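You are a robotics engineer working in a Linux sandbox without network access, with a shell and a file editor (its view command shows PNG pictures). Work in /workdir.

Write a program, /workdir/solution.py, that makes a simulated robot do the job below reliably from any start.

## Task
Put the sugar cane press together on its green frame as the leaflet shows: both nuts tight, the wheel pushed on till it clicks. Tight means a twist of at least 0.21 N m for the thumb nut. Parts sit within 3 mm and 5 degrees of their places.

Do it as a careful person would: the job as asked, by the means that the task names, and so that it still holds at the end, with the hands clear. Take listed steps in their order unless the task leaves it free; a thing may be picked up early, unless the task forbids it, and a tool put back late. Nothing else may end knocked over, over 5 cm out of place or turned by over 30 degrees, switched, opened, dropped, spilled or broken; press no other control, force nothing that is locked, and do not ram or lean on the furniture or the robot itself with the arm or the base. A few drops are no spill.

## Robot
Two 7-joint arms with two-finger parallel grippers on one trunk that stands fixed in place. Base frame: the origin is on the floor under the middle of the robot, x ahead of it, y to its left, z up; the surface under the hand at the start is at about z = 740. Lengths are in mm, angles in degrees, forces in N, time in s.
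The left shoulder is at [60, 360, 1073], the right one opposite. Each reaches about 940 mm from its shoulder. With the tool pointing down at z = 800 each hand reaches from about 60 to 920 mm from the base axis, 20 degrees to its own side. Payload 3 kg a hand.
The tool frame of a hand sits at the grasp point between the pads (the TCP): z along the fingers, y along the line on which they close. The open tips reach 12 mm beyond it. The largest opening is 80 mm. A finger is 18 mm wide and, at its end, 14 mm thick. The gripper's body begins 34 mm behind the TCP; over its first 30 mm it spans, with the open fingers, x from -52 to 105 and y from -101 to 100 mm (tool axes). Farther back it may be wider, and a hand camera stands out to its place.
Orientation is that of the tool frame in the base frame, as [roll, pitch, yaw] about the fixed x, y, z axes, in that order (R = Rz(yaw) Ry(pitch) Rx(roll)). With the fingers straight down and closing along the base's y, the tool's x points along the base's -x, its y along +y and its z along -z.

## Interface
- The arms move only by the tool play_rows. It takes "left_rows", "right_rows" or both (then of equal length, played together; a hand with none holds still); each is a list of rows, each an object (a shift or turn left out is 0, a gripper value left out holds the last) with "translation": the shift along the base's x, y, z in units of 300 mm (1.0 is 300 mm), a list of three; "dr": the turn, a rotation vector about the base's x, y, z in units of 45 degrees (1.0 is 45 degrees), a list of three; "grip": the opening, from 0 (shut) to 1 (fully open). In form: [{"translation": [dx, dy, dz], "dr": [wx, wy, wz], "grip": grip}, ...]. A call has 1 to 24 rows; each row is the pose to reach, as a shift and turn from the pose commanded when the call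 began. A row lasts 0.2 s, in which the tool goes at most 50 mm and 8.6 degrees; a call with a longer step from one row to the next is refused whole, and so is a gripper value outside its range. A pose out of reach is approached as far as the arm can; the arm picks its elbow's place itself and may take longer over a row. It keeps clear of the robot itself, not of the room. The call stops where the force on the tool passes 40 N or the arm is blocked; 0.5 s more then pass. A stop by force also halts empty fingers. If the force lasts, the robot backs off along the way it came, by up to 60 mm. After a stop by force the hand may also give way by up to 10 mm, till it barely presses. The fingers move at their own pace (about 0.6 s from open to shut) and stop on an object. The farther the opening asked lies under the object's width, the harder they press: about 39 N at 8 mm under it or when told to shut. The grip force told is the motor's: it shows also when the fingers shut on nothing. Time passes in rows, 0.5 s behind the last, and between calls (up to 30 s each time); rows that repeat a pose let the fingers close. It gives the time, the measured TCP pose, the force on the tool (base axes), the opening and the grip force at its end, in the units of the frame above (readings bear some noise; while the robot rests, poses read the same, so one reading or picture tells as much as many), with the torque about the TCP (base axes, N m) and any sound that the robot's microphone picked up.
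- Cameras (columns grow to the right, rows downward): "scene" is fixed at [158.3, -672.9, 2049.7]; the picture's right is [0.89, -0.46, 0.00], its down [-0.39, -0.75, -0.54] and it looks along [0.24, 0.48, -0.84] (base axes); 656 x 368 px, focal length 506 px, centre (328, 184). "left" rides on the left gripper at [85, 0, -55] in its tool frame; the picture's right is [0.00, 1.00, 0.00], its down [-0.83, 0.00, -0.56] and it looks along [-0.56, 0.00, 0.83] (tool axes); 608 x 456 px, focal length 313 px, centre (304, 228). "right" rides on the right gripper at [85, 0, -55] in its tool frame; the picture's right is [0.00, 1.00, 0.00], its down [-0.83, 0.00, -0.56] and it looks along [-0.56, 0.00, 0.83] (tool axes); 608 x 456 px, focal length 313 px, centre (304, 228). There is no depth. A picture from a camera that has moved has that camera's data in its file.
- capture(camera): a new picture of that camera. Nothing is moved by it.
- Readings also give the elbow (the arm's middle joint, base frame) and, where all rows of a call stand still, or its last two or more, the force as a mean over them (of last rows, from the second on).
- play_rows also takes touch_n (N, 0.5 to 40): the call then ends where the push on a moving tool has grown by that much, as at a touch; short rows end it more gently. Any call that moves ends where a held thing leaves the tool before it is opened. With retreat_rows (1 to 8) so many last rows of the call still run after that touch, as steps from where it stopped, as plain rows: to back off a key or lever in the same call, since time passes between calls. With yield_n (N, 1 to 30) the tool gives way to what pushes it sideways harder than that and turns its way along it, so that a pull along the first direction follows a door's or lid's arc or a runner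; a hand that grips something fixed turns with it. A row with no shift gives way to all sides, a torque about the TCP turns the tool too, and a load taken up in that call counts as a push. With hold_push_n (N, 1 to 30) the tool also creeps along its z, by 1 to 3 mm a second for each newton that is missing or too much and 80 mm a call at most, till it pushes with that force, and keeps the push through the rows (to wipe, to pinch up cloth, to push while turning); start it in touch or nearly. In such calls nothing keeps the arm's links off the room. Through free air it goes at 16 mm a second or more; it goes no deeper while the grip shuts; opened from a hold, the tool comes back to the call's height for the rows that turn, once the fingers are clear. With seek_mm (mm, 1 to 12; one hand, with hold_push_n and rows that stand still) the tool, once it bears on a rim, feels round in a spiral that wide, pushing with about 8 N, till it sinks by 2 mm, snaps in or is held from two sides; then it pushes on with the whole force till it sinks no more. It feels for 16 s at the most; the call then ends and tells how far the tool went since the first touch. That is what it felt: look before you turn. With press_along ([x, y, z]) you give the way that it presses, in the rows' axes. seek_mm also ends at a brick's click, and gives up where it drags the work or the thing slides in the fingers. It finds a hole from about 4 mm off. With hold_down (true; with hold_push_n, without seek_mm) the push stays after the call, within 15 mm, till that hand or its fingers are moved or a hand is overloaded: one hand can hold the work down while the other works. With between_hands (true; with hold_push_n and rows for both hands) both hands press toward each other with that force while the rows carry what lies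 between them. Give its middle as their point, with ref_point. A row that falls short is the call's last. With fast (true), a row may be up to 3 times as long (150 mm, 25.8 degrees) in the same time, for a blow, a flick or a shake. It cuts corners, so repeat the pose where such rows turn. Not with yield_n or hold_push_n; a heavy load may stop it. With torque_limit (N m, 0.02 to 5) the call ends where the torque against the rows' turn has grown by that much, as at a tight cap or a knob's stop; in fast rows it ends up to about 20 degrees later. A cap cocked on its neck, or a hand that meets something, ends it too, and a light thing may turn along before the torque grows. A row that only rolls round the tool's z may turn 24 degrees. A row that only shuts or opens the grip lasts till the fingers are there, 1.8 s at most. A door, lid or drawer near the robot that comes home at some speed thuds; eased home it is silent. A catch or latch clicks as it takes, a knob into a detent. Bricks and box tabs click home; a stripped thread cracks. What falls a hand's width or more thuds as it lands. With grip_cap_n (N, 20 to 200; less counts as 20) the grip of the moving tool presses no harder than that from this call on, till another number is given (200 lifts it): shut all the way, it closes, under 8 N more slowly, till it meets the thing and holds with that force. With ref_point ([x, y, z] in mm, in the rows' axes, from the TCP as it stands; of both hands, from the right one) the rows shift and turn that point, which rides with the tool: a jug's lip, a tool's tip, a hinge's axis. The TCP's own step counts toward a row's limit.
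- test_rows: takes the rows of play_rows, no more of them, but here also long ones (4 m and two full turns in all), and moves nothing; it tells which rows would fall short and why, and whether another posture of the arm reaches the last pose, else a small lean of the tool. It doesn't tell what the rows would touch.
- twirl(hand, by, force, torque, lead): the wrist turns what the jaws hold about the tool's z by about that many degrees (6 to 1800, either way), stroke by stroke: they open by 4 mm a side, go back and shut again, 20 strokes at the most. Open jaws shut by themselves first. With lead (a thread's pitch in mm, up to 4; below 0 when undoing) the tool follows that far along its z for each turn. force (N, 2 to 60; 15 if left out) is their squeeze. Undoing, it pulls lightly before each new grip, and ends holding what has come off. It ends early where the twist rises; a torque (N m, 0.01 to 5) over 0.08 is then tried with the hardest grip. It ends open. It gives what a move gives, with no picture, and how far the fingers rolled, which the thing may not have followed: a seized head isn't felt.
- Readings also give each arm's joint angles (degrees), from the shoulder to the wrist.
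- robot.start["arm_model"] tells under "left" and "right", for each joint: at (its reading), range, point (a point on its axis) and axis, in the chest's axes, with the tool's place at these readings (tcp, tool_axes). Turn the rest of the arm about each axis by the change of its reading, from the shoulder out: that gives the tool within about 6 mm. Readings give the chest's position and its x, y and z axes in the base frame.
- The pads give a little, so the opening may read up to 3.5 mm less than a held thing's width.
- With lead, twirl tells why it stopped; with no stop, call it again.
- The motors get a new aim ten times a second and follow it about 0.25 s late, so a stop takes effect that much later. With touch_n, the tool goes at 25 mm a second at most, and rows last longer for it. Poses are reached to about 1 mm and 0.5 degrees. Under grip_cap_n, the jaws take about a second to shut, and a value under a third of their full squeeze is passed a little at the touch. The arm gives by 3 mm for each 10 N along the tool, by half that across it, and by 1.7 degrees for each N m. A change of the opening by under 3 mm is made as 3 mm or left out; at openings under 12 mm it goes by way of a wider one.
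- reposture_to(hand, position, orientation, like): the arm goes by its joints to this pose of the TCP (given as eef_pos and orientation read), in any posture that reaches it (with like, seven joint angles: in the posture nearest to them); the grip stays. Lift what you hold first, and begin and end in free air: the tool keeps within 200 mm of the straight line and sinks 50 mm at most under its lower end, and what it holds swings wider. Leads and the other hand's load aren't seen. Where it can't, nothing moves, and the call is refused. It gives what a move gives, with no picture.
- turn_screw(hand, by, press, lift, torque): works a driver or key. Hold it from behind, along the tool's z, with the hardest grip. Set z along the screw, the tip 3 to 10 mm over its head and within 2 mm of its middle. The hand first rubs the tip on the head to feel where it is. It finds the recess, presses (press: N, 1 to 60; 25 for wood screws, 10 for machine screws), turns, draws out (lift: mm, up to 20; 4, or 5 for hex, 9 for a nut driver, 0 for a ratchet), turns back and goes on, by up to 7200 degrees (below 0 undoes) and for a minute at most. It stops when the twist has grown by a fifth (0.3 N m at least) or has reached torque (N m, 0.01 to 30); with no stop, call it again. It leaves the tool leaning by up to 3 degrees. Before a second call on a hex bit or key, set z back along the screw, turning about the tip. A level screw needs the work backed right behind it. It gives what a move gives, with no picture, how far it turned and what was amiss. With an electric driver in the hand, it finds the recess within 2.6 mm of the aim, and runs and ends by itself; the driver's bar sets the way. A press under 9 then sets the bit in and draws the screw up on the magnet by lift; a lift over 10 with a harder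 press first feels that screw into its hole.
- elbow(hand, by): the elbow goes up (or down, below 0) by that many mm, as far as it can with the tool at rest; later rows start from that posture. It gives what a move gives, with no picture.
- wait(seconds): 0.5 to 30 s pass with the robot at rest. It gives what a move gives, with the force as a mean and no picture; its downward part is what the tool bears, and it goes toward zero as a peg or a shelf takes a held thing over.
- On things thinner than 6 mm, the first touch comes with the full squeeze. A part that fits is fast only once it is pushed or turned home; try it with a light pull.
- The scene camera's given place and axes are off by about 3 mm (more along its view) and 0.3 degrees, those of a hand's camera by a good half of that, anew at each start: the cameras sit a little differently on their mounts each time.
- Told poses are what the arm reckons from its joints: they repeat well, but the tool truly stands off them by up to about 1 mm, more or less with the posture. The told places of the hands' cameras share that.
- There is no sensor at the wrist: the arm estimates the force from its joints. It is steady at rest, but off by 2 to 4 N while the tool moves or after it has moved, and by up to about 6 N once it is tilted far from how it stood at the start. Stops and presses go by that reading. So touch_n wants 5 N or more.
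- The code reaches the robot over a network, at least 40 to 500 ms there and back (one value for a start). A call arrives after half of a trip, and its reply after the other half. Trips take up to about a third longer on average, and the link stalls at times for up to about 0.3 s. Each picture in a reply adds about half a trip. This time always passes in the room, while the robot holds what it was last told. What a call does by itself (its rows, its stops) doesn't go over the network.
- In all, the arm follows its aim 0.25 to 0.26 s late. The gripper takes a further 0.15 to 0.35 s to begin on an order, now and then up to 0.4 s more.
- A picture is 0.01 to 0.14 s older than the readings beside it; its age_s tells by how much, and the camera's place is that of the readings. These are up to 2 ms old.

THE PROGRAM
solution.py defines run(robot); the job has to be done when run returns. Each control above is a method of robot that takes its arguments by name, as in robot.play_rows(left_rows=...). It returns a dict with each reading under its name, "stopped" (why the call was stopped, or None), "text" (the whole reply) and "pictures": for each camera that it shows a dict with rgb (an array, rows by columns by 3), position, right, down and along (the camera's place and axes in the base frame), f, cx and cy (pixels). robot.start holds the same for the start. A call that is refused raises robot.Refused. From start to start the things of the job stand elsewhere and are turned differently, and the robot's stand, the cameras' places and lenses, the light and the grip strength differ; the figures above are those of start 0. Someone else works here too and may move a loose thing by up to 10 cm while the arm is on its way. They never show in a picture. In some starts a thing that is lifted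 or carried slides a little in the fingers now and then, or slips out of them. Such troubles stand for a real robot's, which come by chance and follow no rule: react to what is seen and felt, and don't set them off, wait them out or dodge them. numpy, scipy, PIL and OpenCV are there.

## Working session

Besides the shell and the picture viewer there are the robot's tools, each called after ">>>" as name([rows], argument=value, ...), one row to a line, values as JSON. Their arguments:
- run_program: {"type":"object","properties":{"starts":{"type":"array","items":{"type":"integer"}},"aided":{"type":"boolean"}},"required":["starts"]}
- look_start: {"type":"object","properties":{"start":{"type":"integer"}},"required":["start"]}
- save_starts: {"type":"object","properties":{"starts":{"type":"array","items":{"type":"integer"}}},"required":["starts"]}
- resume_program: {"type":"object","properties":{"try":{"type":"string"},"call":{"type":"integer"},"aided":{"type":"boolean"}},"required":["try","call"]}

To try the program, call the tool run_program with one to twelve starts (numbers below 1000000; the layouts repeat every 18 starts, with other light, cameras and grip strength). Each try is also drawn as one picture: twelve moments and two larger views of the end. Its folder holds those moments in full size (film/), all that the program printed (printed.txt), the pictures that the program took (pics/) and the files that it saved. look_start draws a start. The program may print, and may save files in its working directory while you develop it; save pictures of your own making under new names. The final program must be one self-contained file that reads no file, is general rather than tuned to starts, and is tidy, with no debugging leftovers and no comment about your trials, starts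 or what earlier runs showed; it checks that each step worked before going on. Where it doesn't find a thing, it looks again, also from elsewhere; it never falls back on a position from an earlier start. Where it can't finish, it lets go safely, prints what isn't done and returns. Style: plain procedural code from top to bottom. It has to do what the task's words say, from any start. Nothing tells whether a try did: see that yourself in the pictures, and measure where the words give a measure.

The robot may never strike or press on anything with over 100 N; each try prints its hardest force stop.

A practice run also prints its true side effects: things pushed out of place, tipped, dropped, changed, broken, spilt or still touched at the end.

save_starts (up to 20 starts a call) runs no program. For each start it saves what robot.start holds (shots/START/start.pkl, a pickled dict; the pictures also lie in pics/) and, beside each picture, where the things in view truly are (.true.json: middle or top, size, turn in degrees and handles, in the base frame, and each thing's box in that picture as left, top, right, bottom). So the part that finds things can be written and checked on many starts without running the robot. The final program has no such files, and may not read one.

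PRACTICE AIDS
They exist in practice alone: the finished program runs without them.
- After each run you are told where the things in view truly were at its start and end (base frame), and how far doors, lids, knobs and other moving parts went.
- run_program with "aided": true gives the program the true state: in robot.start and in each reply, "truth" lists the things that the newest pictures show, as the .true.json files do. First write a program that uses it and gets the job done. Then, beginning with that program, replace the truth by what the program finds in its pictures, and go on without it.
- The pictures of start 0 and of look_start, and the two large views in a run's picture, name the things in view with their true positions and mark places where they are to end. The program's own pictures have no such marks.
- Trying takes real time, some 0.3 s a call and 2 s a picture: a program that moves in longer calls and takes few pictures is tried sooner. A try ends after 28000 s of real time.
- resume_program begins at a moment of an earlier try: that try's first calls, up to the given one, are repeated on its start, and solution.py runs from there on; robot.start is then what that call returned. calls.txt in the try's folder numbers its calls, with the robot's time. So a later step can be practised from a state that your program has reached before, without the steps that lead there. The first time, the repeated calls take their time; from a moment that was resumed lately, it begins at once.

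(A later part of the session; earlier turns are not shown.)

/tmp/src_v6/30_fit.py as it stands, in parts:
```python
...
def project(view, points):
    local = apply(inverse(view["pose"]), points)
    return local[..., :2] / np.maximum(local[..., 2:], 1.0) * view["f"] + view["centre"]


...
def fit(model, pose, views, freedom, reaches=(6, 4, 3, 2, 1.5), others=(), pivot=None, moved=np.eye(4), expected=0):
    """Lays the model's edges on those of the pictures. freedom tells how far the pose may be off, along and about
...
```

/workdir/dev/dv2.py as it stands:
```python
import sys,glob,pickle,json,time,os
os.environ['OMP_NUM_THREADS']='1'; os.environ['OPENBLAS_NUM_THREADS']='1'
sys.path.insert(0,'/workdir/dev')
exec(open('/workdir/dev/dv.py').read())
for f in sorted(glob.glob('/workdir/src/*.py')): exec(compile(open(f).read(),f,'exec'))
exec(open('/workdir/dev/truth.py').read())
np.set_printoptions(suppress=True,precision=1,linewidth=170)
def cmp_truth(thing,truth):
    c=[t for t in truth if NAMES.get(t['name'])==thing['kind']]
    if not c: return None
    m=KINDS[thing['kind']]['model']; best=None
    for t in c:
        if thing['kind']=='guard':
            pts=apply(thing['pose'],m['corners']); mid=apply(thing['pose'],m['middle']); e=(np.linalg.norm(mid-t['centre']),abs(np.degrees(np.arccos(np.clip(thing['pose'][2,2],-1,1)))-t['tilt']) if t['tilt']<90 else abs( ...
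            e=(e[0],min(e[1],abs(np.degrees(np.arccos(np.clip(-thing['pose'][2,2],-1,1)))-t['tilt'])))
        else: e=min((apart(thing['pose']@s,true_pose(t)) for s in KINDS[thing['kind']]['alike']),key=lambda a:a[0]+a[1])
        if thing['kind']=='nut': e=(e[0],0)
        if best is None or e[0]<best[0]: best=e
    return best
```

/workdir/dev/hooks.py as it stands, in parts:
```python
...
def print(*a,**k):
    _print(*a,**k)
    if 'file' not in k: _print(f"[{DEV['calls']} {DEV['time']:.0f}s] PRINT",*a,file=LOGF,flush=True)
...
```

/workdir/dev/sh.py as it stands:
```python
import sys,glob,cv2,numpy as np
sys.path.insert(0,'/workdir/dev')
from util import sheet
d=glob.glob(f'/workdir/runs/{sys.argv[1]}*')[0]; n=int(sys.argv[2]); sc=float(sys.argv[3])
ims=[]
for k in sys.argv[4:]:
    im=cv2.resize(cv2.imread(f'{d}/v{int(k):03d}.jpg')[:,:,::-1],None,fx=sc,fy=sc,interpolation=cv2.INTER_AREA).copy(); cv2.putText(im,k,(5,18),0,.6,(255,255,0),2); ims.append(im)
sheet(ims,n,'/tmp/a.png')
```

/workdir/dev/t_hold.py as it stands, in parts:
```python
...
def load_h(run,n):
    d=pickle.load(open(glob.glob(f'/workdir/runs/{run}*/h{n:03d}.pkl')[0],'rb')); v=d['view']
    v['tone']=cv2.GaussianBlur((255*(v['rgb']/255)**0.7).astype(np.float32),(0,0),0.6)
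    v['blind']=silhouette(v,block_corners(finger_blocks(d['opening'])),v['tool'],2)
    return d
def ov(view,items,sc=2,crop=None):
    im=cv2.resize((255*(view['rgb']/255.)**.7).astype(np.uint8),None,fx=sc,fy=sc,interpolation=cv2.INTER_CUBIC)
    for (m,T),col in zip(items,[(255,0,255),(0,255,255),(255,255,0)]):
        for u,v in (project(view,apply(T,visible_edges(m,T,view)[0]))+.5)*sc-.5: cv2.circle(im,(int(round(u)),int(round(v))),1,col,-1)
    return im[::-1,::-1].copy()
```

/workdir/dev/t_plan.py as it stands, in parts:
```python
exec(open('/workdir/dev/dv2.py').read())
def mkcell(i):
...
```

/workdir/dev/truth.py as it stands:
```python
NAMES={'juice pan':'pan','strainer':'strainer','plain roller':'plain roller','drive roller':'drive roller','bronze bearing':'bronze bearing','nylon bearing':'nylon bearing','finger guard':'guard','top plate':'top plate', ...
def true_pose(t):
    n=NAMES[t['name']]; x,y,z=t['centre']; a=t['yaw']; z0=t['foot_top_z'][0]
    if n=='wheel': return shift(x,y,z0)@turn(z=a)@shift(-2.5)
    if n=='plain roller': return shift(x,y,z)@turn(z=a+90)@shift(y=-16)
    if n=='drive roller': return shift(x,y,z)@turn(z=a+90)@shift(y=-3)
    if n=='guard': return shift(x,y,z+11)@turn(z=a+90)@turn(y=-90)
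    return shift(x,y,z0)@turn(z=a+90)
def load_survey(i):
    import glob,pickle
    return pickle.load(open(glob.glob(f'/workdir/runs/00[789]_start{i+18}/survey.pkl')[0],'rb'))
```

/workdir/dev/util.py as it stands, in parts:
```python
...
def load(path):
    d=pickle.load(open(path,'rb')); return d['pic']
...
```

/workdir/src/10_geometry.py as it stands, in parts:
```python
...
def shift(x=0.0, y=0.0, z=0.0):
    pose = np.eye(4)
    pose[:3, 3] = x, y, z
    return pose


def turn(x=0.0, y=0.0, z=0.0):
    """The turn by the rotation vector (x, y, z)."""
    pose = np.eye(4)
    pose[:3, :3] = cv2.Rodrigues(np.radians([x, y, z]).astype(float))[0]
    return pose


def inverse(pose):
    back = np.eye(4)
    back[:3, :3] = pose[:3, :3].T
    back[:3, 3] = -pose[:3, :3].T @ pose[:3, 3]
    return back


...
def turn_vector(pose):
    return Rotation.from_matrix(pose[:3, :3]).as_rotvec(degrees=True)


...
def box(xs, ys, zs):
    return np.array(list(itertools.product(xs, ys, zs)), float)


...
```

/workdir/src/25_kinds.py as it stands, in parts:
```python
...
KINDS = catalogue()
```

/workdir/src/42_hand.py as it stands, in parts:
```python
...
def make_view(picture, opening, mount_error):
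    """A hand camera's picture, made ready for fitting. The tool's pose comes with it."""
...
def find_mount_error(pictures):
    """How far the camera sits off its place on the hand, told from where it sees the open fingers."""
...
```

```bash
cd /workdir; cat dev/sm.sh; for s in 71 84; do echo == $s; grep -n -E "Setback|short [1-9]|way |LOST|BUG|touched|RUMMAGE" runs/026_start$s/log.txt | cut -c1-150; done; for s in 87 80 82 83; do echo == $s; grep -n -E "Setback|short [1-9]|way |LOST|BUG|touched|RUMMAGE" runs/026_start$s/log.txt | cut -c1-150; done
```

```text
#!/bin/bash
# sm.sh RUN : short summary of what went other than planned
for d in /workdir/runs/$1*; do echo "== $(basename $d)"; awk '/PLAN/{p=$0; next} /PRINT|LOST|RUMM|touched|refused|fast False|DROP|thud|crack|short +([4-9]|[1-9][0-9])|blocked|passed/{if(p!=""){print p; p=""} print}' $d/log.txt | sed -e 's/; the commanded pose.*\] F/ F/; s/stopped in //; s/play_rows //; s/PRINT Setback: //; s/ o[0-9]* b[0-9]*//g; s/ cpu[0-9]*//' | cut -c1-${2:-120}; done
== 71
18:[15 49s] way in [ -0.6  -0.1 -19.3]
24:[23 61s] way out [ -1.3 -17.7   9.1]
28:[35 80s] way out [-1.2  9.2 18.5]
75:[136 285s] way out [-18.4  -0.4   9.3]
90:[162 330s] way out [-18.7  -0.1   8.5]
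103:[187 367s] short 51.65 [ 0.8 -0.7 51.6]
105:[188 369s] short 48.94 [-0.4 -0.4 48.9]
106:[190 372s] PRINT Setback: the bronze bearing did not go in.
114:[198 385s] short 46.68 [ 0.4 -0.7 46.7]
120:[203 393s] way out [ 0.8 -0.5 19.8]
121:[206 399s] way in [ -0.4 -36.  -17.8]
127:[214 408s] way out [-0.  17.7  8.2]
155:[262 493s] way out [ 9.4 -0.5 17.1]
197:[330 611s] PRINT Setback: the guard does not sit in the fingers as it should.
200:[332 618s] LOST guard from pick [-8.8 -7.8 32.2] in frame [ 236.9 -488.6   54.2]
201:[332 618s] PRINT Setback: the guard is out of the fingers.
203:[340 627s] RUMMAGE guard [ 243.9 -481.2   22.9] up [ 1. -0. -0.] 0.66 true[0.4 1.2 0.2] tilt90 27s
228:[406 760s] way in [  0.2 -18.   -9.2]
246:[435 803s] way in [  0.7   0.6 -19.6]
277:[490 1046s] short 6.42 [-0.7  0.1  6.4]
307:[536 1290s] way out [-1.2 -9.3 18.2]
== 84
23:[22 67s] way out [-0.8  8.9 17.4]
60:[89 183s] way out [-11.7   0.6  38.3]
77:[118 232s] way out [-18.2  -0.1   8.6]
90:[144 277s] short 54.48 [-0.9 -0.7 54.5]
92:[145 279s] short 52.88 [-0.2  0.3 52.9]
93:[147 282s] PRINT Setback: the bronze bearing did not go in.
101:[156 296s] short 49.95 [-0.6 -0.3 50. ]
103:[157 298s] short 47.85 [-0.5 -0.2 47.9]
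104:[159 301s] PRINT Setback: the bronze bearing did not go in.
112:[167 315s] short 48.58 [-0.8 -0.3 48.6]
114:[168 317s] short 46.28 [-0.5 -0.3 46.3]
115:[170 320s] PRINT Setback: the bronze bearing did not go in.
138:[206 382s] way out [ 7.7 -0.3 17.6]
139:[210 394s] way in [ -0.2  -0.1 -20.1]
145:[218 406s] way out [  0.  -17.7   9.6]
159:[237 438s] way out [-9.   1.2 19.1]
176:[269 503s] way out [ 0.   0.1 20.6]
195:[301 554s] way out [-7.6 -0.4 17.7]
220:[361 666s] way out [-0.5 -0.8 20.3]
252:[423 770s] way in [ -0.2   0.1 -19.5]
258:[431 782s] way out [-1.3  8.5 16.9]
298:[504 1207s] LOST wheel from pick [-12.5 167.5 126.6] in frame [   0.7 -154.4  127.5]
299:[504 1207s] PRINT Setback: the wheel is out of the fingers.
301:[513 1220s] RUMMAGE wheel [  21.4 -122.7   69.7] up [-0.9 -0.2  0.3] 0.68 true[-1.7  2.   1.5] tilt71 120s
308:[522 1267s] way out [  7.5 -15.    7. ]
323:[540 1308s] way out [ -0.3 -18.5  -0.2]
== 87
52:[80 201s] way out [-18.1  -0.5   9. ]
72:[110 264s] way out [13.3  0.  14.1]
87:[140 334s] short 50.9 [ 0.8  0.4 50.9]
93:[144 342s] way out [ 8.4  0.3 18.2]
126:[200 466s] way out [ 9.1 -0.4 17.4]
147:[238 563s] way in [ -3.9   4.2 -19.5]
153:[246 578s] way out [ -0.4 -16.8   7.9]
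170:[273 645s] way out [ -0.6 -17.4   8.2]
174:[293 694s]  ! refused reposture_to it found no way there; nothing moved {'hand': 'left', 'position': [439.0, -11.0, 1102.0], 'orientation': [90.0,
175:[293 694s]  ! refused reposture_to it found no way there; nothing moved {'hand': 'left', 'position': [426.0, -89.0, 957.0], 'orientation': [176.0,
184:[308 729s] short 37.15 [-0.6  0.2 37.2]
185:[309 732s] short 1.35 [0.  0.2 1.4]
240:[407 1098s] short 7.05 [0.7 0.4 7. ]
242:[408 1100s] short 6.45 [-0.2  0.1  6.4]
269:[452 1363s] way out [ -0.7 -19.2   0.8]
== 80
52:[73 173s] way out [-12.5   0.5  37.4]
67:[98 227s] way out [-18.4  -0.    8.5]
82:[128 285s] way out [ 7.9  0.8 17.4]
99:[153 338s] way out [-8.3  0.6 17.6]
116:[181 400s] way out [ 4.3 -0.  18.8]
149:[242 529s] way out [ 4.8  0.5 19.6]
235:[397 1142s] way out [ -3.9 -18.    3.3]
== 82
65:[103 220s] way out [-18.2   0.3   8.6]
82:[133 277s] way out [-18.3  -0.7   9.6]
99:[163 332s] way out [ 9.  -0.4 18.6]
138:[225 444s] way out [10.5  0.3 17.8]
155:[257 504s] way in [-0.2 17.3 -8.6]
161:[265 514s] way out [-0.4 -8.9 18.6]
173:[287 560s] way in [ -0.6   0.2 -20. ]
223:[396 739s] short 6.37 [ 0.1 -0.6  6.4]
271:[478 1179s] way out [ -1.3 -18.3   0.5]
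== 83
41:[57 132s] short 3.11 [-0.5 -0.2  3.1]
64:[94 191s] way out [-17.7   0.1   8.4]
81:[122 236s] way out [-17.4  -0.7   9.1]
88:[135 263s] LOST bronze bearing from pick [ 1.4 -0.5 63.1] in frame [-134.8 -160.    60.5]
89:[135 263s] PRINT Setback: the bronze bearing is out of the fingers.
100:[145 278s] RUMMAGE bronze bearing [ -45.2 -184.6   16.7] up [-1. -0.  0.] 0.53 true[-0.4  1.2  0.5] tilt90 22s
107:[155 325s] way out [13.3 -2.9 14.1]
108:[163 339s] way in [  0.   10.1 -18. ]
112:[170 350s] PRINT Setback: the bronze bearing could not be fitted from where it lay.
114:[171 356s] way out [ -0.2 -18.6   9. ]
127:[198 400s] short 53.2 [ 0.7 -0.1 53.2]
133:[202 407s] way out [ 7.8  0.1 17.7]
166:[259 511s] way out [ 5.  -0.3 19. ]
292:[503 1233s] way out [ -0.3 -19.4   0.7]
```

```bash
cd /workdir && sed -n 74,137p runs/026_start84/log.txt | cut -c1-200 | sed 's/stopped in row \([0-9]*\) .* F /row\1 F /' | grep -v again
```

```text
[117 230s]    frame [-0.4  1.2  1.4] [-0.1 -0.1  0.1] 0.59
[117 230s]   seat plain roller [ 0.4 -1.  -0.5  0.3  0.  -0.1] 0.64 true[-1.8  2.7  1.9] tilt90
[117 230s] PLAN bronze bearing l#52 c2.6 o14 b110 t0 > l#52 c2.8 o14 b110 t0 cpu99
[118 232s] way out [-18.2  -0.1   8.6]
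[129 250s]   hold bronze bearing [ 0.1 -0.1 -0.5  0.1  0.1 -0.1] 0.67 true[-1.  -0.7 -1.4] tilt0
[137 263s]   hold bronze bearing [ 2.7  0.1  2.5  0.  -8.8  0.3] 0.68 true[-0.3  0.1 -0.3] tilt4
[137 263s]    frame [-0.4  1.   1.3] [-0.1 -0.   0.1] 0.68
[139 266s]   hold bronze bearing [-0. -0.  0.  0. -0. -0.] 0.67 true[-0.4  0.3  0.1] tilt4
[139 266s]    frame [-0.4  1.1  1.3] [-0.1 -0.1  0.1] 0.7
[142 271s]   hold bronze bearing [ 0. -0.  0.  0. -0. -0.] 0.66 true[-0.4 -0.2  0.2] tilt4
[142 271s]    frame [-0.4  1.1  1.3] [-0.1 -0.1  0.1] 0.7
[144 277s]  ! play_rows left {'touch_n': 7} stopped in row 12 (left hand): the force on the tool changed by as much as was asked; the commanded pose now lies on the row's line, as far along as the too
[144 277s] short 54.48 [-0.9 -0.7 54.5]
[145 279s]  ! play_rows left {'touch_n': 14, 'yield_n': 4} stopped in row 6 (left hand): the force on the tool changed by as much as was asked; the commanded pose now lies on the row's line, as far al
[145 279s] short 52.88 [-0.2  0.3 52.9]
[147 282s] PRINT Setback: the bronze bearing did not go in.
[149 283s]   hold bronze bearing [-0. -0.  0. -0. -0.  0.] 0.63 true[-0.4 -0.6 -0.5] tilt4
[149 283s]    frame [-0.6  1.   1.4] [-0.1 -0.1  0.1] 0.72
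[151 286s]   hold bronze bearing [-0. -0.  0. -0. -0.  0.] 0.62 true[-0.6  0.  -0. ] tilt4
[151 286s]    frame [-0.6  1.1  1.3] [-0.1 -0.1  0.1] 0.69
[154 290s]   hold bronze bearing [ 0. -0.  0. -0.  0. -0.] 0.63 true[-0.7  0.   0. ] tilt4
[154 290s]    frame [-0.6  1.1  1.3] [-0.1 -0.1  0.1] 0.69
[156 296s]  ! play_rows left {'touch_n': 7} stopped in row 12 (left hand): the force on the tool changed by as much as was asked; the commanded pose now lies on the row's line, as far along as the too
[156 296s] short 49.95 [-0.6 -0.3 50. ]
[157 298s]  ! play_rows left {'touch_n': 14, 'yield_n': 4} stopped in row 6 (left hand): the force on the tool changed by as much as was asked; the commanded pose now lies on the row's line, as far al
[157 298s] short 47.85 [-0.5 -0.2 47.9]
[159 301s] PRINT Setback: the bronze bearing did not go in.
[160 301s]   hold bronze bearing [-0. -0.  0.  0.  0. -0.] 0.63 true[-0.2  0.1 -0.3] tilt4
[160 301s]    frame [-0.5  1.2  1.3] [-0.1 -0.1  0.1] 0.7
[162 304s]   hold bronze bearing [-0. -0.  0.  0. -0. -0.] 0.64 true[ 0.2 -0.4 -0.6] tilt3
[162 304s]    frame [-0.6  1.3  1.2] [-0.1 -0.1  0.1] 0.69
[165 309s]   hold bronze bearing [ 0. -0.  0. -0. -0.  0.] 0.63 true[-0.3 -0.6 -0.6] tilt4
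[165 309s]    frame [-0.5  1.2  1.2] [-0.1 -0.1  0.1] 0.69
[167 315s]  ! play_rows left {'touch_n': 7} stopped in row 12 (left hand): the force on the tool changed by as much as was asked; the commanded pose now lies on the row's line, as far along as the too
[167 315s] short 48.58 [-0.8 -0.3 48.6]
[168 317s]  ! play_rows left {'touch_n': 14, 'yield_n': 4} stopped in row 6 (left hand): the force on the tool changed by as much as was asked; the commanded pose now lies on the row's line, as far al
[168 317s] short 46.28 [-0.5 -0.3 46.3]
[170 320s] PRINT Setback: the bronze bearing did not go in.
[173 325s]   hold bronze bearing [-0.5  0.   0.2 -0.   0.  -0. ] 0.7 true[-1.1  0.  -0. ] tilt4
[175 331s]  ! play_rows left {'touch_n': 5} stopped in row 11 (left hand): the force on the tool changed by as much as was asked; the commanded pose now lies on the row's line, as far along as the too
[178 334s] PLAN bronze bearing l#17 c1.7 o14 b110 t0 > l#17 c2.8 o14 b110 t0 cpu122
[187 349s]   hold bronze bearing [ 0. -0.  0.  0.  0.  0.] 0.64 true[-1.1 -0.4  0.9] tilt0
[194 360s]   hold bronze bearing [-0.  0.  0.  0.  0. -0.] 0.6 true[-0.9 -0.3  0.6] tilt0
[194 360s]    frame [-0.6  1.1  1.1] [-0.1 -0.   0. ] 0.69
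[196 363s]   hold bronze bearing [-0. -0.  0. -0.  0. -0.] 0.61 true[-1.4  0.1  0.6] tilt0
[196 363s]    frame [-0.5  1.1  1.2] [-0.1 -0.1  0.1] 0.67
[198 366s]   hold bronze bearing [ 0. -0.  0.  0.  0.  0.] 0.6 true[-0.9  0.   0.8] tilt0
[198 366s]    frame [-0.5  1.1  1.3] [-0.1 -0.1  0.1] 0.68
[201 371s]   hold bronze bearing [ 0. -0.  0. -0. -0. -0.] 0.6 true[-1.1 -0.3  0.3] tilt0
[201 371s]    frame [-0.6  1.1  1.3] [-0.1 -0.   0.1] 0.68
[203 379s] short -0.7 [ 0.   0.  -0.7]
[203 379s] fast True
[206 382s]    frame [-0.9  0.8  1.5] [-0.  -0.   0.1] 0.65
[206 382s]   seat bronze bearing [-0.4 -0.6  0.2 -0.1  0.1  0.2] 0.7 true[-1.1  0.5  1.4] tilt0
[206 382s] PLAN bronze bearing r#17 c4.2 o14 b110 t0 > r#17 c2.8 o14 b110 t0 cpu130
```

```bash
cd /workdir && python dev/sh.py 026_start84 2 0.7 139 142 154 159 2>&1 | tail -1; ls runs/026_start84/v1[2-6]*.jpg | xargs -n1 basename | tr '\n' ' '; grep -n "def bearing_shape" -A10 src/20_models.py; grep -n "def frame_shape" -A16 src/20_models.py
```

```text
TypeError: 'NoneType' object is not subscriptable
v123.jpg v125.jpg v129.jpg v137.jpg v139.jpg v142.jpg v149.jpg v151.jpg v154.jpg v160.jpg v162.jpg v165.jpg 45:def bearing_shape(height, notch, floor):
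46-    pieces = [box((-12, 12), (-10.5, 10.5), (notch, floor))]
47-    for s in BOTH:
48-        pieces += [box((s * 8.5, s * 12), (-10.5, 10.5), (0, height))]
49-        pieces += [box((s * 12, s * 18), (t * 7.6, t * 10.5), (0, height)) for t in BOTH]
50-    return shape(pieces, 2)
51-
52-
53-def guard_shape():
54-    rims = [hole(16, 2.5, axis=0, count=30), rings([(16, -20), (16, -24.5), (19, -24.5), (19, -20)], 0, count=30)]
55-    model = shape([box((-2.5, 2.5), (-65, 65), (-50, 50))], 3, rims, [lathe([(18.8, -2.5), (18.8, -24.5)], 0)])
10:def frame_shape():
11-    pieces = [box((-121.5, 55.7), (-87.5, 87.5), (0, 10)), box((-115.4, -113), (-50.5, 50.5), (10, 16.5)),
12-              box((41, 43.4), (-50.5, 50.5), (10, 16.5))]
13-    for s in BOTH:
14-        side, bush = (s * 56.3, s * 69.7), (s * 52.5, s * 73.5)
15-        pieces += [box((-115.4, 43.4), (s * 50.5, s * 52.9), (10, 16.5)), box((-39.7, 39.7), side, (10, 69.5)),
16-                   box((-12.6, 12.6), bush, (69.5, 76)), box((-46.3, -39.7), (s * 66, s * 69.7), (54.5, 114)),
17-                   np.vstack([box((-50.6, -46.3), side, (54.5, 114)), box((-50.6, -49.4), side, (119,))]),
18-                   lathe([(4, 164), (4, 186.5), (2.8, 188)], at=(-s * 26, s * 63, 0), sides=16)]
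19-        pieces += [lathe([(6.2, 10), (6.2, 15)], at=(x, s * 76, 0), sides=6) for x in (-110, -60)]
20-        for t in BOTH:
21-            pieces += [np.vstack([box((t * 12.6, t * 39.7), side, (69.5, 161)), box((t * 15.6, t * 39.7), side, (164,))]),
22-                       box((t * 8.5, t * 12.6), bush, (76, 85))]
23-    return shape(pieces, 3)
24-
25-
26-def pan_shape():
```

```bash
cd /workdir && cat dev/t_hold.py; cat src/30_fit.py | sed -n 1,106p
```

```text
import sys,pickle,glob
sys.path.insert(0,'/workdir/dev')
from dv2 import *
def load_h(run,n):
    d=pickle.load(open(glob.glob(f'/workdir/runs/{run}*/h{n:03d}.pkl')[0],'rb')); v=d['view']
    v['tone']=cv2.GaussianBlur((255*(v['rgb']/255)**0.7).astype(np.float32),(0,0),0.6)
    v['blind']=silhouette(v,block_corners(finger_blocks(d['opening'])),v['tool'],2)
    return d
def ov(view,items,sc=2,crop=None):
    im=cv2.resize((255*(view['rgb']/255.)**.7).astype(np.uint8),None,fx=sc,fy=sc,interpolation=cv2.INTER_CUBIC)
    for (m,T),col in zip(items,[(255,0,255),(0,255,255),(255,255,0)]):
        for u,v in (project(view,apply(T,visible_edges(m,T,view)[0]))+.5)*sc-.5: cv2.circle(im,(int(round(u)),int(round(v))),1,col,-1)
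    return im[::-1,::-1].copy()


# ---------------------------------------------------------------- fitting shapes to pictures

def project(view, points):
    local = apply(inverse(view["pose"]), points)
    return local[..., :2] / np.maximum(local[..., 2:], 1.0) * view["f"] + view["centre"]


def sample(image, pixels, border=cv2.BORDER_REPLICATE):
    """The image's values at these pixels, which are given as rows x columns x 2."""
    return cv2.remap(image, pixels.astype(np.float32), None, cv2.INTER_LINEAR, borderMode=border)


def silhouette(view, pieces, pose, margin):
    """The pixels that these convex pieces cover, with a margin."""
    mask = np.zeros(view["tone"].shape[:2], np.uint8)
    for piece in pieces:
        cv2.fillConvexPoly(mask, cv2.convexHull(project(view, apply(pose, piece)).round().astype(np.int32)), 1)
    return cv2.dilate(mask, np.ones((2 * margin + 1,) * 2, np.uint8))


def hidden(model, eye, points):
    """Which points the model hides from the eye (all in the model's axes)."""
    covered = np.zeros(len(points), bool)
    near = np.linalg.norm(np.cross(unit(points - eye), model["middle"] - eye), axis=1) < model["radius"]
    if near.any():
        planes, firsts = np.vstack(model["solids"]), np.cumsum([0] + [len(s) for s in model["solids"][:-1]])
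        at_point = planes[:, :3] @ points[near].T + planes[:, 3:] + 0.3
        change = (planes[:, :3] @ eye + planes[:, 3] + 0.3)[:, None] - at_point + 1e-9
        enter = np.maximum.reduceat(np.where(change < 0, -at_point / change, 0), firsts)
        leave = np.minimum.reduceat(np.where(change > 0, -at_point / change, 1), firsts)
        covered[near] = (enter.clip(0) < leave.clip(None, 1)).any(0)
    return covered


def visible_edges(model, pose, view, others=()):
    """Points and tangents of the model's edges that the view shows; others lists (model, pose) that may hide them."""
    edges, eye = model["edges"], apply(inverse(pose), view["pose"][:3, 3])
    ray = unit(eye - edges[:, :3])
    first, second = (ray * edges[:, 6:9]).sum(1), (ray * edges[:, 9:]).sum(1)
    sharp = (edges[:, 6:9] * edges[:, 9:]).sum(1) < 0.8
    shown = np.where(sharp, np.maximum(first, second) > 0.05, first * second < 0)
    edges = edges[shown & (np.abs((ray * edges[:, 3:6]).sum(1)) < 0.97)]
    pixels = project(view, apply(pose, edges[:, :3])).round().astype(int)
    height, width = view["blind"].shape
    inside = ((pixels > 3) & (pixels < (width - 4, height - 4))).all(1)
    edges = edges[inside][view["blind"][pixels[inside, 1], pixels[inside, 0]] == 0]
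    for other, other_pose in [(model, pose), *others, *view.get("held", ())]:
        to_other = inverse(other_pose)
        edges = edges[~hidden(other, apply(to_other, view["pose"][:3, 3]), apply(to_other @ pose, edges[:, :3]))]
    return edges[:, :3], edges[:, 3:6]


def match_edges(view, pose, points, tangents, reach):
    """Looks across each edge point for the picture's nearest clear edge: normals, offsets, strengths."""
    pixels = project(view, apply(pose, points))
    along = unit(project(view, apply(pose, points + 0.5 * tangents)) - pixels)
    normals = np.c_[-along[:, 1], along[:, 0]]
    steps = np.arange(-reach - 1.5, reach + 1.51, 0.5)
    line = pixels[:, None] + steps[None, :, None] * normals[:, None]
    colours = sum(sample(view["tone"], line + side * along[:, None]) for side in (-1.3, 0, 1.3)) / 3
    slope = np.linalg.norm(colours[:, 4:] - colours[:, :-4], axis=2)
    steps, left, middle, right = steps[3:-3], slope[:, :-2], slope[:, 1:-1], slope[:, 2:]
    merit = np.where((middle >= left) & (middle > right), middle / (middle + 25), 0) * np.exp(-(steps / reach) ** 2)
    row, best = np.arange(len(points)), merit.argmax(1)
    left, middle, right = left[row, best], middle[row, best], right[row, best]
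    offsets = steps[best] + (0.25 * (right - left) / np.maximum(2 * middle - left - right, 1e-3)).clip(-0.5, 0.5)
    return normals, offsets, np.where(merit[row, best] > 0, middle ** 2 / (middle ** 2 + 12 ** 2), 0)


def pixel_rates(view, pivot, points, normals):
    """How points (in the pivot's axes) move along their normals in the picture, per mm and degree about the pivot."""
    to_camera = inverse(view["pose"]) @ pivot
    local = apply(to_camera, points)
    rate = np.c_[normals, -(normals * local[:, :2]).sum(1) / local[:, 2]] * view["f"] / local[:, 2:] @ to_camera[:3, :3]
    return np.hstack([rate, np.radians(np.cross(points, rate))])


def fit(model, pose, views, freedom, reaches=(6, 4, 3, 2, 1.5), others=(), pivot=None, moved=np.eye(4), expected=0):
    """Lays the model's edges on those of the pictures. freedom tells how far the pose may be off, along and about
    the pivot's axes (if none is given: the base's, at the model's middle); moved is a first guess of that.
    Gives the pose and the share of edge points that found an edge, out of at least as many as were expected to show."""
    pivot = shift(*apply(pose, model["middle"])) if pivot is None else pivot
    local, stiffness, share = inverse(pivot) @ pose, 1 / np.maximum(freedom, 1e-4) ** 2, 0.0
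    pose = pivot @ moved @ local
    for reach in reaches:
        rates, offsets, strengths = [], [], []
        for view in views:
            points, tangents = visible_edges(model, pose, view, others)
            if len(points):
                normals, offset, strength = match_edges(view, pose, points, tangents, reach)
                rates.append(pixel_rates(view, pivot @ moved, apply(local, points), normals))
                offsets.append(offset)
                strengths.append(strength)
        if sum(map(len, offsets)) < 12:
            return pose, 0.0
        rates, offsets, strengths = np.vstack(rates), np.hstack(offsets), np.hstack(strengths)
        gone, step = np.r_[moved[:3, 3], turn_vector(moved)], np.zeros(6)
        for width in (1.0, 0.6, 0.4, 0.3, 0.3):
            weights = strengths / (1 + ((offsets - rates @ step) / (width * reach)) ** 2) ** 2 / 2
            step = np.linalg.solve(rates.T * weights @ rates + np.diag(stiffness), rates.T * weights @ offsets - stiffness * gone)
        moved = moved @ shift(*step[:3]) @ turn(*step[3:])
        pose = pivot @ moved @ local
        share = np.sum(strengths * np.exp(-(offsets - rates @ step) ** 2)) / max(len(offsets), expected)
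    return pose, share
```

```bash
cd /workdir && cat > /tmp/t6.py <<'E'
exec(open('/workdir/dev/t_hold.py').read())
from PIL import Image
ims=[]
for n in (129,137,142,149,173):
    d=load_h('026_start84',n); v=d['view']; m=KINDS[d['kind']]['model']; tool=v['tool']; P=d['pose']
    L=inverse(tool)@P; print(n,'hold',L[:3,3],turn_vector(L@inverse(turn(x=180))), 'up in tool',L[:3,2].round(3))
    for a in (-4,0,2,4,6,8):
        for z in (0,):
            g=shift(z=z)@turn(y=a)
            p,s=fit(m,P,[v],np.array([2,.3,2,1,6,3]),(4,3,2,1.5),(),tool,g); D=inverse(tool)@p@inverse(P)@tool
            p2,s2=fit(m,P,[v],np.array([2,.3,2,.01,.01,.01]),(4,3,2,1.5),(),tool,g)
            print('   ',a,D[:3,3],turn_vector(D),round(s,3),'fixed',round(s2,3),(inverse(tool)@p2@inverse(P)@tool)[:3,3])
    if n in (129,142): ims.append(ov(v,[(m,P)],3)[0:800,550:1250])
Image.fromarray(np.hstack(ims)).save('/tmp/a.png')
E
python /tmp/t6.py
```

```text
129 hold [ 5.2 -0.2 44.5] [ 0.1  0.1 -0.1] up in tool [-0.  0. -1.]
    -4 [ 0.9  0.  -0.1] [-0.  -1.6 -0.1] 0.653 fixed 0.68 [ 0.1 -0.  -0.1]
    0 [ 0.2  0.  -0.2] [-0.1 -0.1 -0.2] 0.681 fixed 0.68 [ 0.1 -0.  -0.1]
    2 [ 0.2  0.  -0.2] [-0.1 -0.1 -0.1] 0.682 fixed 0.68 [ 0.1 -0.  -0.1]
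    4 [ 0.2  0.  -0.2] [-0.1 -0.1 -0.2] 0.681 fixed 0.68 [ 0.1 -0.  -0.1]
    6 [ 0.2  0.  -0.2] [-0.1 -0.1 -0.2] 0.681 fixed 0.68 [ 0.1 -0.  -0.1]
    8 [ 0.2  0.  -0.2] [-0.1 -0.1 -0.2] 0.684 fixed 0.68 [ 0.1 -0.  -0.1]
137 hold [ 1.1 -0.1 47.2] [ 0.2 -8.6  0.1] up in tool [ 0.1  0.  -1. ]
    -4 [ 0.1  0.  -0. ] [-0.  -0.1 -0. ] 0.676 fixed 0.679 [ 0.  0. -0.]
    0 [ 0.1  0.  -0. ] [-0.  -0.1 -0. ] 0.677 fixed 0.677 [ 0.  0. -0.]
    2 [-0.7  0.   0.3] [ 0.   1.1 -0. ] 0.686 fixed 0.68 [ 0.  0. -0.]
    4 [-0.7  0.   0.3] [ 0.   1.1 -0. ] 0.685 fixed 0.679 [ 0.  0. -0.]
    6 [-1.5  0.   0.6] [ 0.   3.4 -0.2] 0.656 fixed 0.679 [0. 0. 0.]
    8 [-2.   0.   0.6] [-0.3  6.1 -0.4] 0.594 fixed 0.547 [-0.2 -0.  -1.4]
142 hold [ 1.1 -0.1 47.2] [ 0.2 -8.6  0.1] up in tool [ 0.1  0.  -1. ]
    -4 [-0.1  0.   0.2] [ 0.1 -0.1 -0.1] 0.665 fixed 0.666 [-0.1 -0.   0.1]
    0 [-0.2  0.   0.2] [ 0.1 -0.  -0.1] 0.666 fixed 0.666 [-0.1 -0.   0.1]
    2 [-0.6  0.   0.3] [ 0.   1.3 -0.1] 0.697 fixed 0.666 [-0.1 -0.   0.1]
    4 [-0.6  0.   0.3] [ 0.   1.3 -0.1] 0.696 fixed 0.667 [-0.1 -0.   0.1]
    6 [-1.3  0.   0.3] [-0.1  3.  -0.2] 0.67 fixed 0.666 [-0.1 -0.   0.1]
    8 [-2.  -0.   0.5] [-0.3  5.9 -0.3] 0.625 fixed 0.557 [-0.  -0.  -1.5]
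149 hold [ 1.1 -0.1 47.2] [ 0.2 -8.6  0.1] up in tool [ 0.1  0.  -1. ]
    -4 [ 0.4  0.1 -0.2] [ 0.2 -0.3  0.2] 0.657 fixed 0.642 [ 0.2  0.1 -0.1]
    0 [ 0.5  0.1 -0.3] [ 0.2 -0.3  0.2] 0.658 fixed 0.645 [ 0.2  0.1 -0.1]
    2 [-0.5  0.1  0.2] [ 0.1  0.9 -0.2] 0.668 fixed 0.646 [ 0.2  0.1 -0.1]
    4 [-0.5  0.1  0.2] [ 0.1  0.9 -0.2] 0.671 fixed 0.636 [ 0.2  0.1 -0.2]
    6 [-1.2  0.1  0.4] [ 0.1  3.6 -0. ] 0.638 fixed 0.639 [ 0.2  0.1 -0.2]
    8 [-1.7  0.   0.6] [-0.3  6.4 -0.1] 0.568 fixed 0.56 [-0.  -0.  -1.5]
173 hold [ 0.6 -0.1 47.4] [ 0.1 -8.6  0.1] up in tool [ 0.1  0.  -1. ]
    -4 [ 0.5  0.  -0.1] [-0.  -0.9 -0.1] 0.676 fixed 0.665 [-0.3 -0.   1. ]
    0 [-0.3  0.   0.2] [ 0.   0.1 -0.1] 0.711 fixed 0.708 [-0.2  0.   0.2]
    2 [-0.3  0.   0.2] [-0.   0.1 -0.1] 0.711 fixed 0.707 [-0.2  0.   0.2]
    4 [-0.9  0.   0.2] [-0.   1.9 -0.1] 0.686 fixed 0.708 [-0.2  0.   0.2]
    6 [-1.7 -0.   0.1] [-0.1  4.1 -0.2] 0.643 fixed 0.601 [ 0. -0. -1.]
    8 [-1.7 -0.   0.1] [-0.1  4.  -0.2] 0.644 fixed 0.601 [ 0. -0. -1.]
```

View /tmp/a.png

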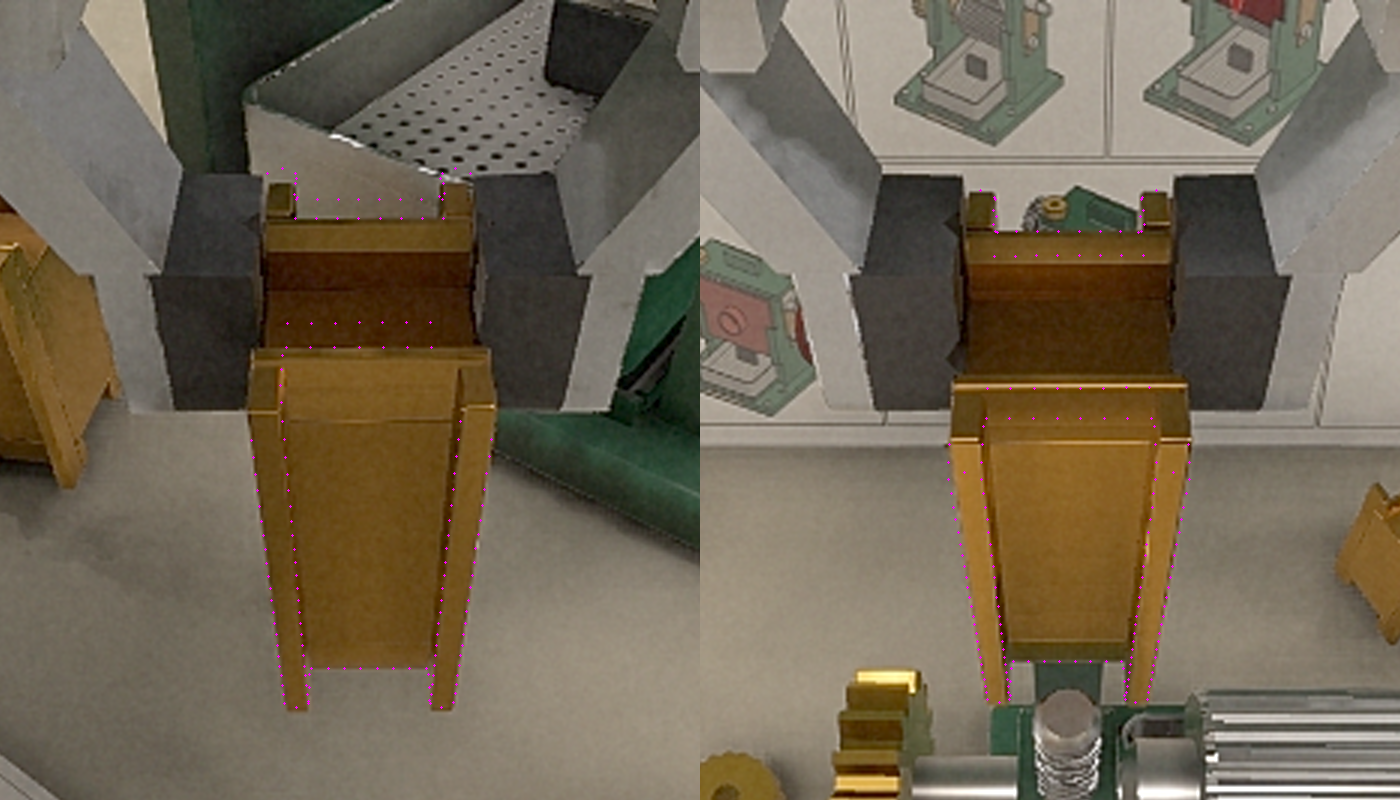

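```bash
cd /workdir && cat > /tmp/t7.py <<'E'
exec(open('/workdir/dev/t_hold.py').read())
from PIL import Image
ims=[]
import re
for run,n in (('026_start84',129),('026_start84',142),('026_start84',187),('026_start84',198),('026_start87',138),('026_start71',185),('026_start83',196)):
    fs=sorted(glob.glob(f'/workdir/runs/{run}/h*.pkl')); n=max(int(f[-7:-4]) for f in fs if int(f[-7:-4])<=n)
    d=load_h(run,n); v=d['view']; m=KINDS[d['kind']]['model']; tool=v['tool']; P=d['pose']
    L=inverse(tool)@P; print(run,n,d['kind'],'hold',L[:3,3],'up in tool',L[:3,2].round(3))
    res=[]
    for x,z,a in box((-3,-1.5,0,1.5,3),(-3,-1.5,0,1.5,3),(-6,-3,0,3,6)):
        p,s=fit(m,P,[v],np.array([5,.3,5,1,10,3]),(3,2,1.5),(),tool,shift(x,0,z)@turn(y=a)); D=inverse(tool)@p@inverse(P)@tool
        res.append((s,np.r_[D[:3,3],turn_vector(D)],p))
    res.sort(key=lambda r:-r[0]); out=[]
    for r in res:
        if all(np.abs(r[1]-o[1]).max()>.7 for o in out): out.append(r)
    for r in out[:3]: print('    ',round(r[0],3),r[1])
    if len(ims)<2: ims.append(ov(v,[(m,out[0][2])],3)[100:800,650:1150]); ims.append(ov(v,[],3)[100:800,650:1150])
Image.fromarray(np.hstack(ims)).resize((1400,980)).save('/tmp/a.png')
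E
python /tmp/t7.py
```

```text
026_start84 129 bronze bearing hold [ 5.2 -0.2 44.5] up in tool [-0.  0. -1.]
     0.697 [ 0.2 -0.  -0.2 -0.1 -0.1 -0.1]
     0.679 [ 0.4  0.   0.4 -0.  -1.2 -0.2]
     0.675 [ 0.6  0.   1.7 -0.  -1.3 -0.2]
026_start84 142 bronze bearing hold [ 1.1 -0.1 47.2] up in tool [ 0.1  0.  -1. ]
     0.7 [-0.7  0.   0.3  0.   1.4 -0.1]
     0.681 [-1.1 -0.  -1.2 -0.   3.3  0. ]
     0.677 [-2.  -0.  -0.7 -0.1  4.5 -0.3]
026_start84 187 bronze bearing hold [ 5.  0. 45.] up in tool [-0. -0. -1.]
     0.728 [ 1.7  0.  -0.6  0.3 -3.8  0.1]
     0.714 [ 1.3  0.  -0.6  0.3 -2.3  0.1]
     0.695 [ 0.6  0.  -0.4  0.2 -0.3 -0. ]
026_start84 198 bronze bearing hold [ 5.  0. 45.] up in tool [-0. -0. -1.]
     0.697 [ 1.7  0.  -0.6  0.4 -3.7  0.2]
     0.688 [ 1.1 -0.  -2.6  0.2 -0.7  0.3]
     0.685 [ 1.2  0.  -0.5  0.3 -2.6  0.1]
026_start87 138 bronze bearing hold [ 3.2 -0.5 44.2] up in tool [ 0.1  0.  -1. ]
     0.713 [ 0.1  0.1 -0.1  0.1  1.   0. ]
     0.705 [-0.1  0.1 -2.1  0.1  2.7  0.1]
     0.703 [ 0.5  0.1 -0.3  0.2 -0.5  0.1]
026_start71 185 bronze bearing hold [ 3.6 -0.5 44. ] up in tool [ 0.1  0.  -1. ]
     0.663 [ 0.   0.  -0.   0.1 -0.3  0. ]
     0.648 [-1.4 -0.  -1.  -0.1  3.3 -0. ]
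     0.642 [-0.3  0.  -0.2  0.   0.8 -0. ]
026_start83 196 bronze bearing hold [ 3.  -0.1 44.7] up in tool [ 0.1  0.  -1. ]
     0.666 [ 0.5  0.  -0.3 -0.   0.2 -0.1]
     0.647 [-0.6 -0.  -0.  -0.1  3.6 -0.2]
     0.64 [-1.8  0.  -1.2 -0.2  4.7 -0.5]
```

View /tmp/a.png

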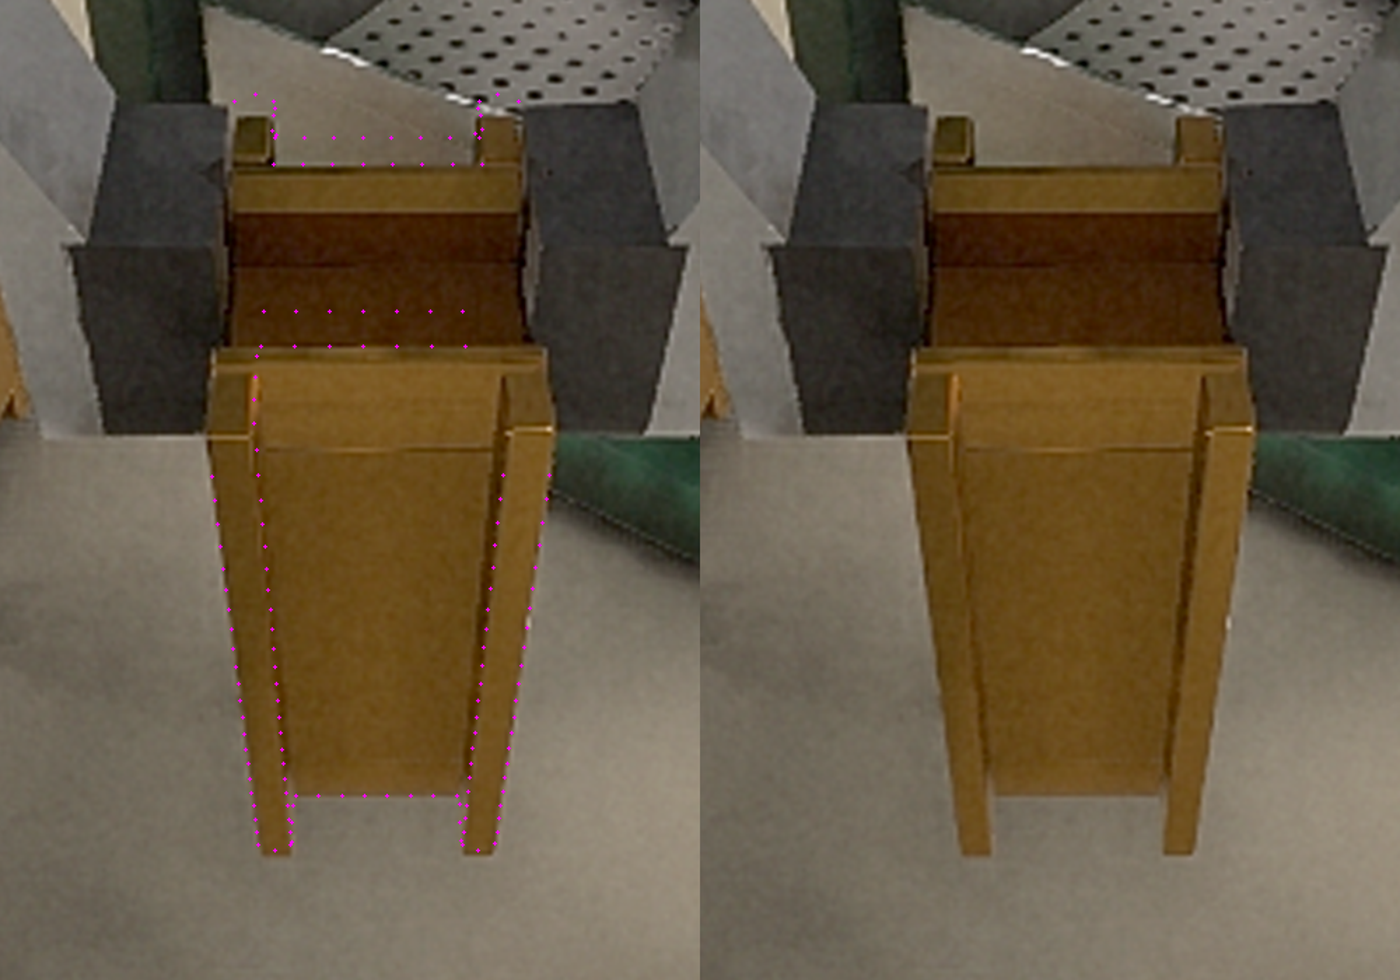

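```bash
cd /workdir && cat > dev/pic.py <<'E'
# pic(run,call) -> view of that capture call from pics/
exec(open('/workdir/dev/dv2.py').read())
from PIL import Image
def pic(run,call,opening=80,mount=None):
    R=f'/workdir/runs/{run}/'; caps=[int(l.split()[0]) for l in open(R+'calls.txt') if 'capture' in l]
    fs=sorted([f for f in glob.glob(R+'pics/*.json') if not os.path.basename(f).startswith('000')],key=lambda f:int(os.path.basename(f).split('_')[0]))
    f=fs[caps.index(call)]; j=json.load(open(f)); j['rgb']=np.array(Image.open(f[:-4]+'png').convert('RGB')); hand=f.split('_')[-1][:-5]
    if 'f' not in j: print(j.keys())
    s=json.load(open(R+f'pics/000_{hand}.json')); s['rgb']=np.array(Image.open(R+f'pics/000_{hand}.png').convert('RGB'))
    return make_view(j,opening,find_mount_error([s]))
E
python - <<'E'
import json; print(json.load(open('/workdir/runs/026_start83/pics/000_left.json')))
E
sed -n 88,113p runs/026_start83/log.txt | cut -c1-130 | grep -E "bronze"; grep -E "bronze" runs/026_start84/log.txt | sed -n 1,12p | cut -c1-130
```

```text
{'position': [570.9, 106.3, 1187.9], 'right': [-0.0005, 1.0, -0.0003], 'down': [0.8276, 0.0007, 0.5612], 'along': [0.5612, 0.0, -0.8276], 'f': 313.2, 'cx': 304.0, 'cy': 228.0, 'age_s': 0.036}
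[135 263s] LOST bronze bearing from pick [ 1.4 -0.5 63.1] in frame [-134.8 -160.    60.5]
[135 263s] PRINT Setback: the bronze bearing is out of the fingers.
[145 278s]   again bronze bearing [ 0.4  0.6 -0.9 -0.1 -0.1 -0.4] 0.65 true[0.1 0.8 1.3] tilt0
[145 278s] RUMMAGE bronze bearing [ -45.2 -184.6   16.7] up [-1. -0.  0.] 0.53 true[-0.4  1.2  0.5] tilt90 22s
[145 278s] PLAN bronze bearing r#21 c4.0 o9 b110 t48 ASIDE r#21 c7.2 o14 b110 t45 cpu162
[149 314s]   again bronze bearing [-1.   0.5 -0.9 -1.  -2.4 -0.1] 0.7 true[0.6 0.6 2.5] tilt90
[149 314s]   again bronze bearing [-0.1  0.  -0.3  0.  -0.2 -0.2] 0.71 true[0.7 0.5 2.8] tilt90
[151 319s]   again bronze bearing [ 0.8  0.1 -0.5 -0.1  1.2 -0.2] 0.76 true[-0.1  0.3  2.8] tilt90
[151 319s]   again bronze bearing [-0.2 -0.1 -0.1  0.   1.2 -0.3] 0.66 true[0.  0.3 2.5] tilt90
[155 325s]   hold bronze bearing [ 0.8  0.2 -0.4 -0.1  0.6  0.2] 0.83 true[-0.7 -0.3  1.2] tilt90
[165 341s]   hold bronze bearing [ 0.5 -0.2 -0.5  0.1  0.5 -0.2] 0.67 true[-0.3 -0.4  0.9] tilt2
[170 350s]   again bronze bearing [ 0.   0.3 -0.4 -0.1  0.   0.2] 0.77 true[-1.7 -0.3  0.3] tilt0
[170 350s] PRINT Setback: the bronze bearing could not be fitted from where it lay.
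[170 350s] PLAN bronze bearing r#52 c2.3 o14 b110 t0 > r#52 c2.8 o14 b110 t0 cpu169
[12 20s] found bronze bearing [791.7  38.6 739. ] 0.69
[12 20s] found bronze bearing [770.3 -60.3 738.9] 0.69
[117 230s] PLAN bronze bearing l#52 c2.6 o14 b110 t0 > l#52 c2.8 o14 b110 t0 cpu99
[123 239s]   again bronze bearing [-0.6  0.9  0.4 -0.2 -0.  -0.7] 0.67 true[-1.9 -0.5  0.5] tilt0
[123 239s]   again bronze bearing [-0.2 -0.2  0.6 -0.  -0.1 -0. ] 0.67 true[-1.7 -0.3 -0.1] tilt0
[125 244s]   again bronze bearing [-0.2  0.7  1.  -0.1  0.1 -0.1] 0.68 true[-1.5 -1.  -1.2] tilt0
[125 244s]   again bronze bearing [-0.  -0.2 -0.2  0.1 -0.1  0.2] 0.56 true[-1.4 -0.7 -1. ] tilt0
[129 250s]   hold bronze bearing [ 0.1 -0.1 -0.5  0.1  0.1 -0.1] 0.67 true[-1.  -0.7 -1.4] tilt0
[137 263s]   hold bronze bearing [ 2.7  0.1  2.5  0.  -8.8  0.3] 0.68 true[-0.3  0.1 -0.3] tilt4
[139 266s]   hold bronze bearing [-0. -0.  0.  0. -0. -0.] 0.67 true[-0.4  0.3  0.1] tilt4
[142 271s]   hold bronze bearing [ 0. -0.  0.  0. -0. -0.] 0.66 true[-0.4 -0.2  0.2] tilt4
[147 282s] PRINT Setback: the bronze bearing did not go in.
```

```bash
cd /workdir && cat > /tmp/t8.py <<'E'
exec(open('/workdir/dev/pic.py').read())
def crop(v,c,r=75,sc=4):
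    im=(255*(v['rgb']/255.)**.7).astype(np.uint8); im=np.pad(im,((r,r),(r,r),(0,0))); u,w=np.round(c).astype(int)
    return cv2.resize(im[w:w+2*r,u:u+2*r],None,fx=sc,fy=sc,interpolation=cv2.INTER_CUBIC)[::-1,::-1]
out=[]
for run,call,c in (('026_start83',151,(481-0,-244,757)),('026_start84',125,(789,39,764)),('026_start83',170,None),('024_start71',306,None),('024_start71',274,None),('024_start71',345,None)):
    v=pic(run,call); p=v['tool']@shift(z=38 if call!=170 else 105); out.append(crop(v,project(v,p[:3,3]),60 if call!=170 else 40,4 if call!=170 else 6))
Image.fromarray(np.vstack([np.hstack(out[:3]),np.hstack(out[3:])])).save('/tmp/a.png')
E
python /tmp/t8.py
```

```text
(no output)
```

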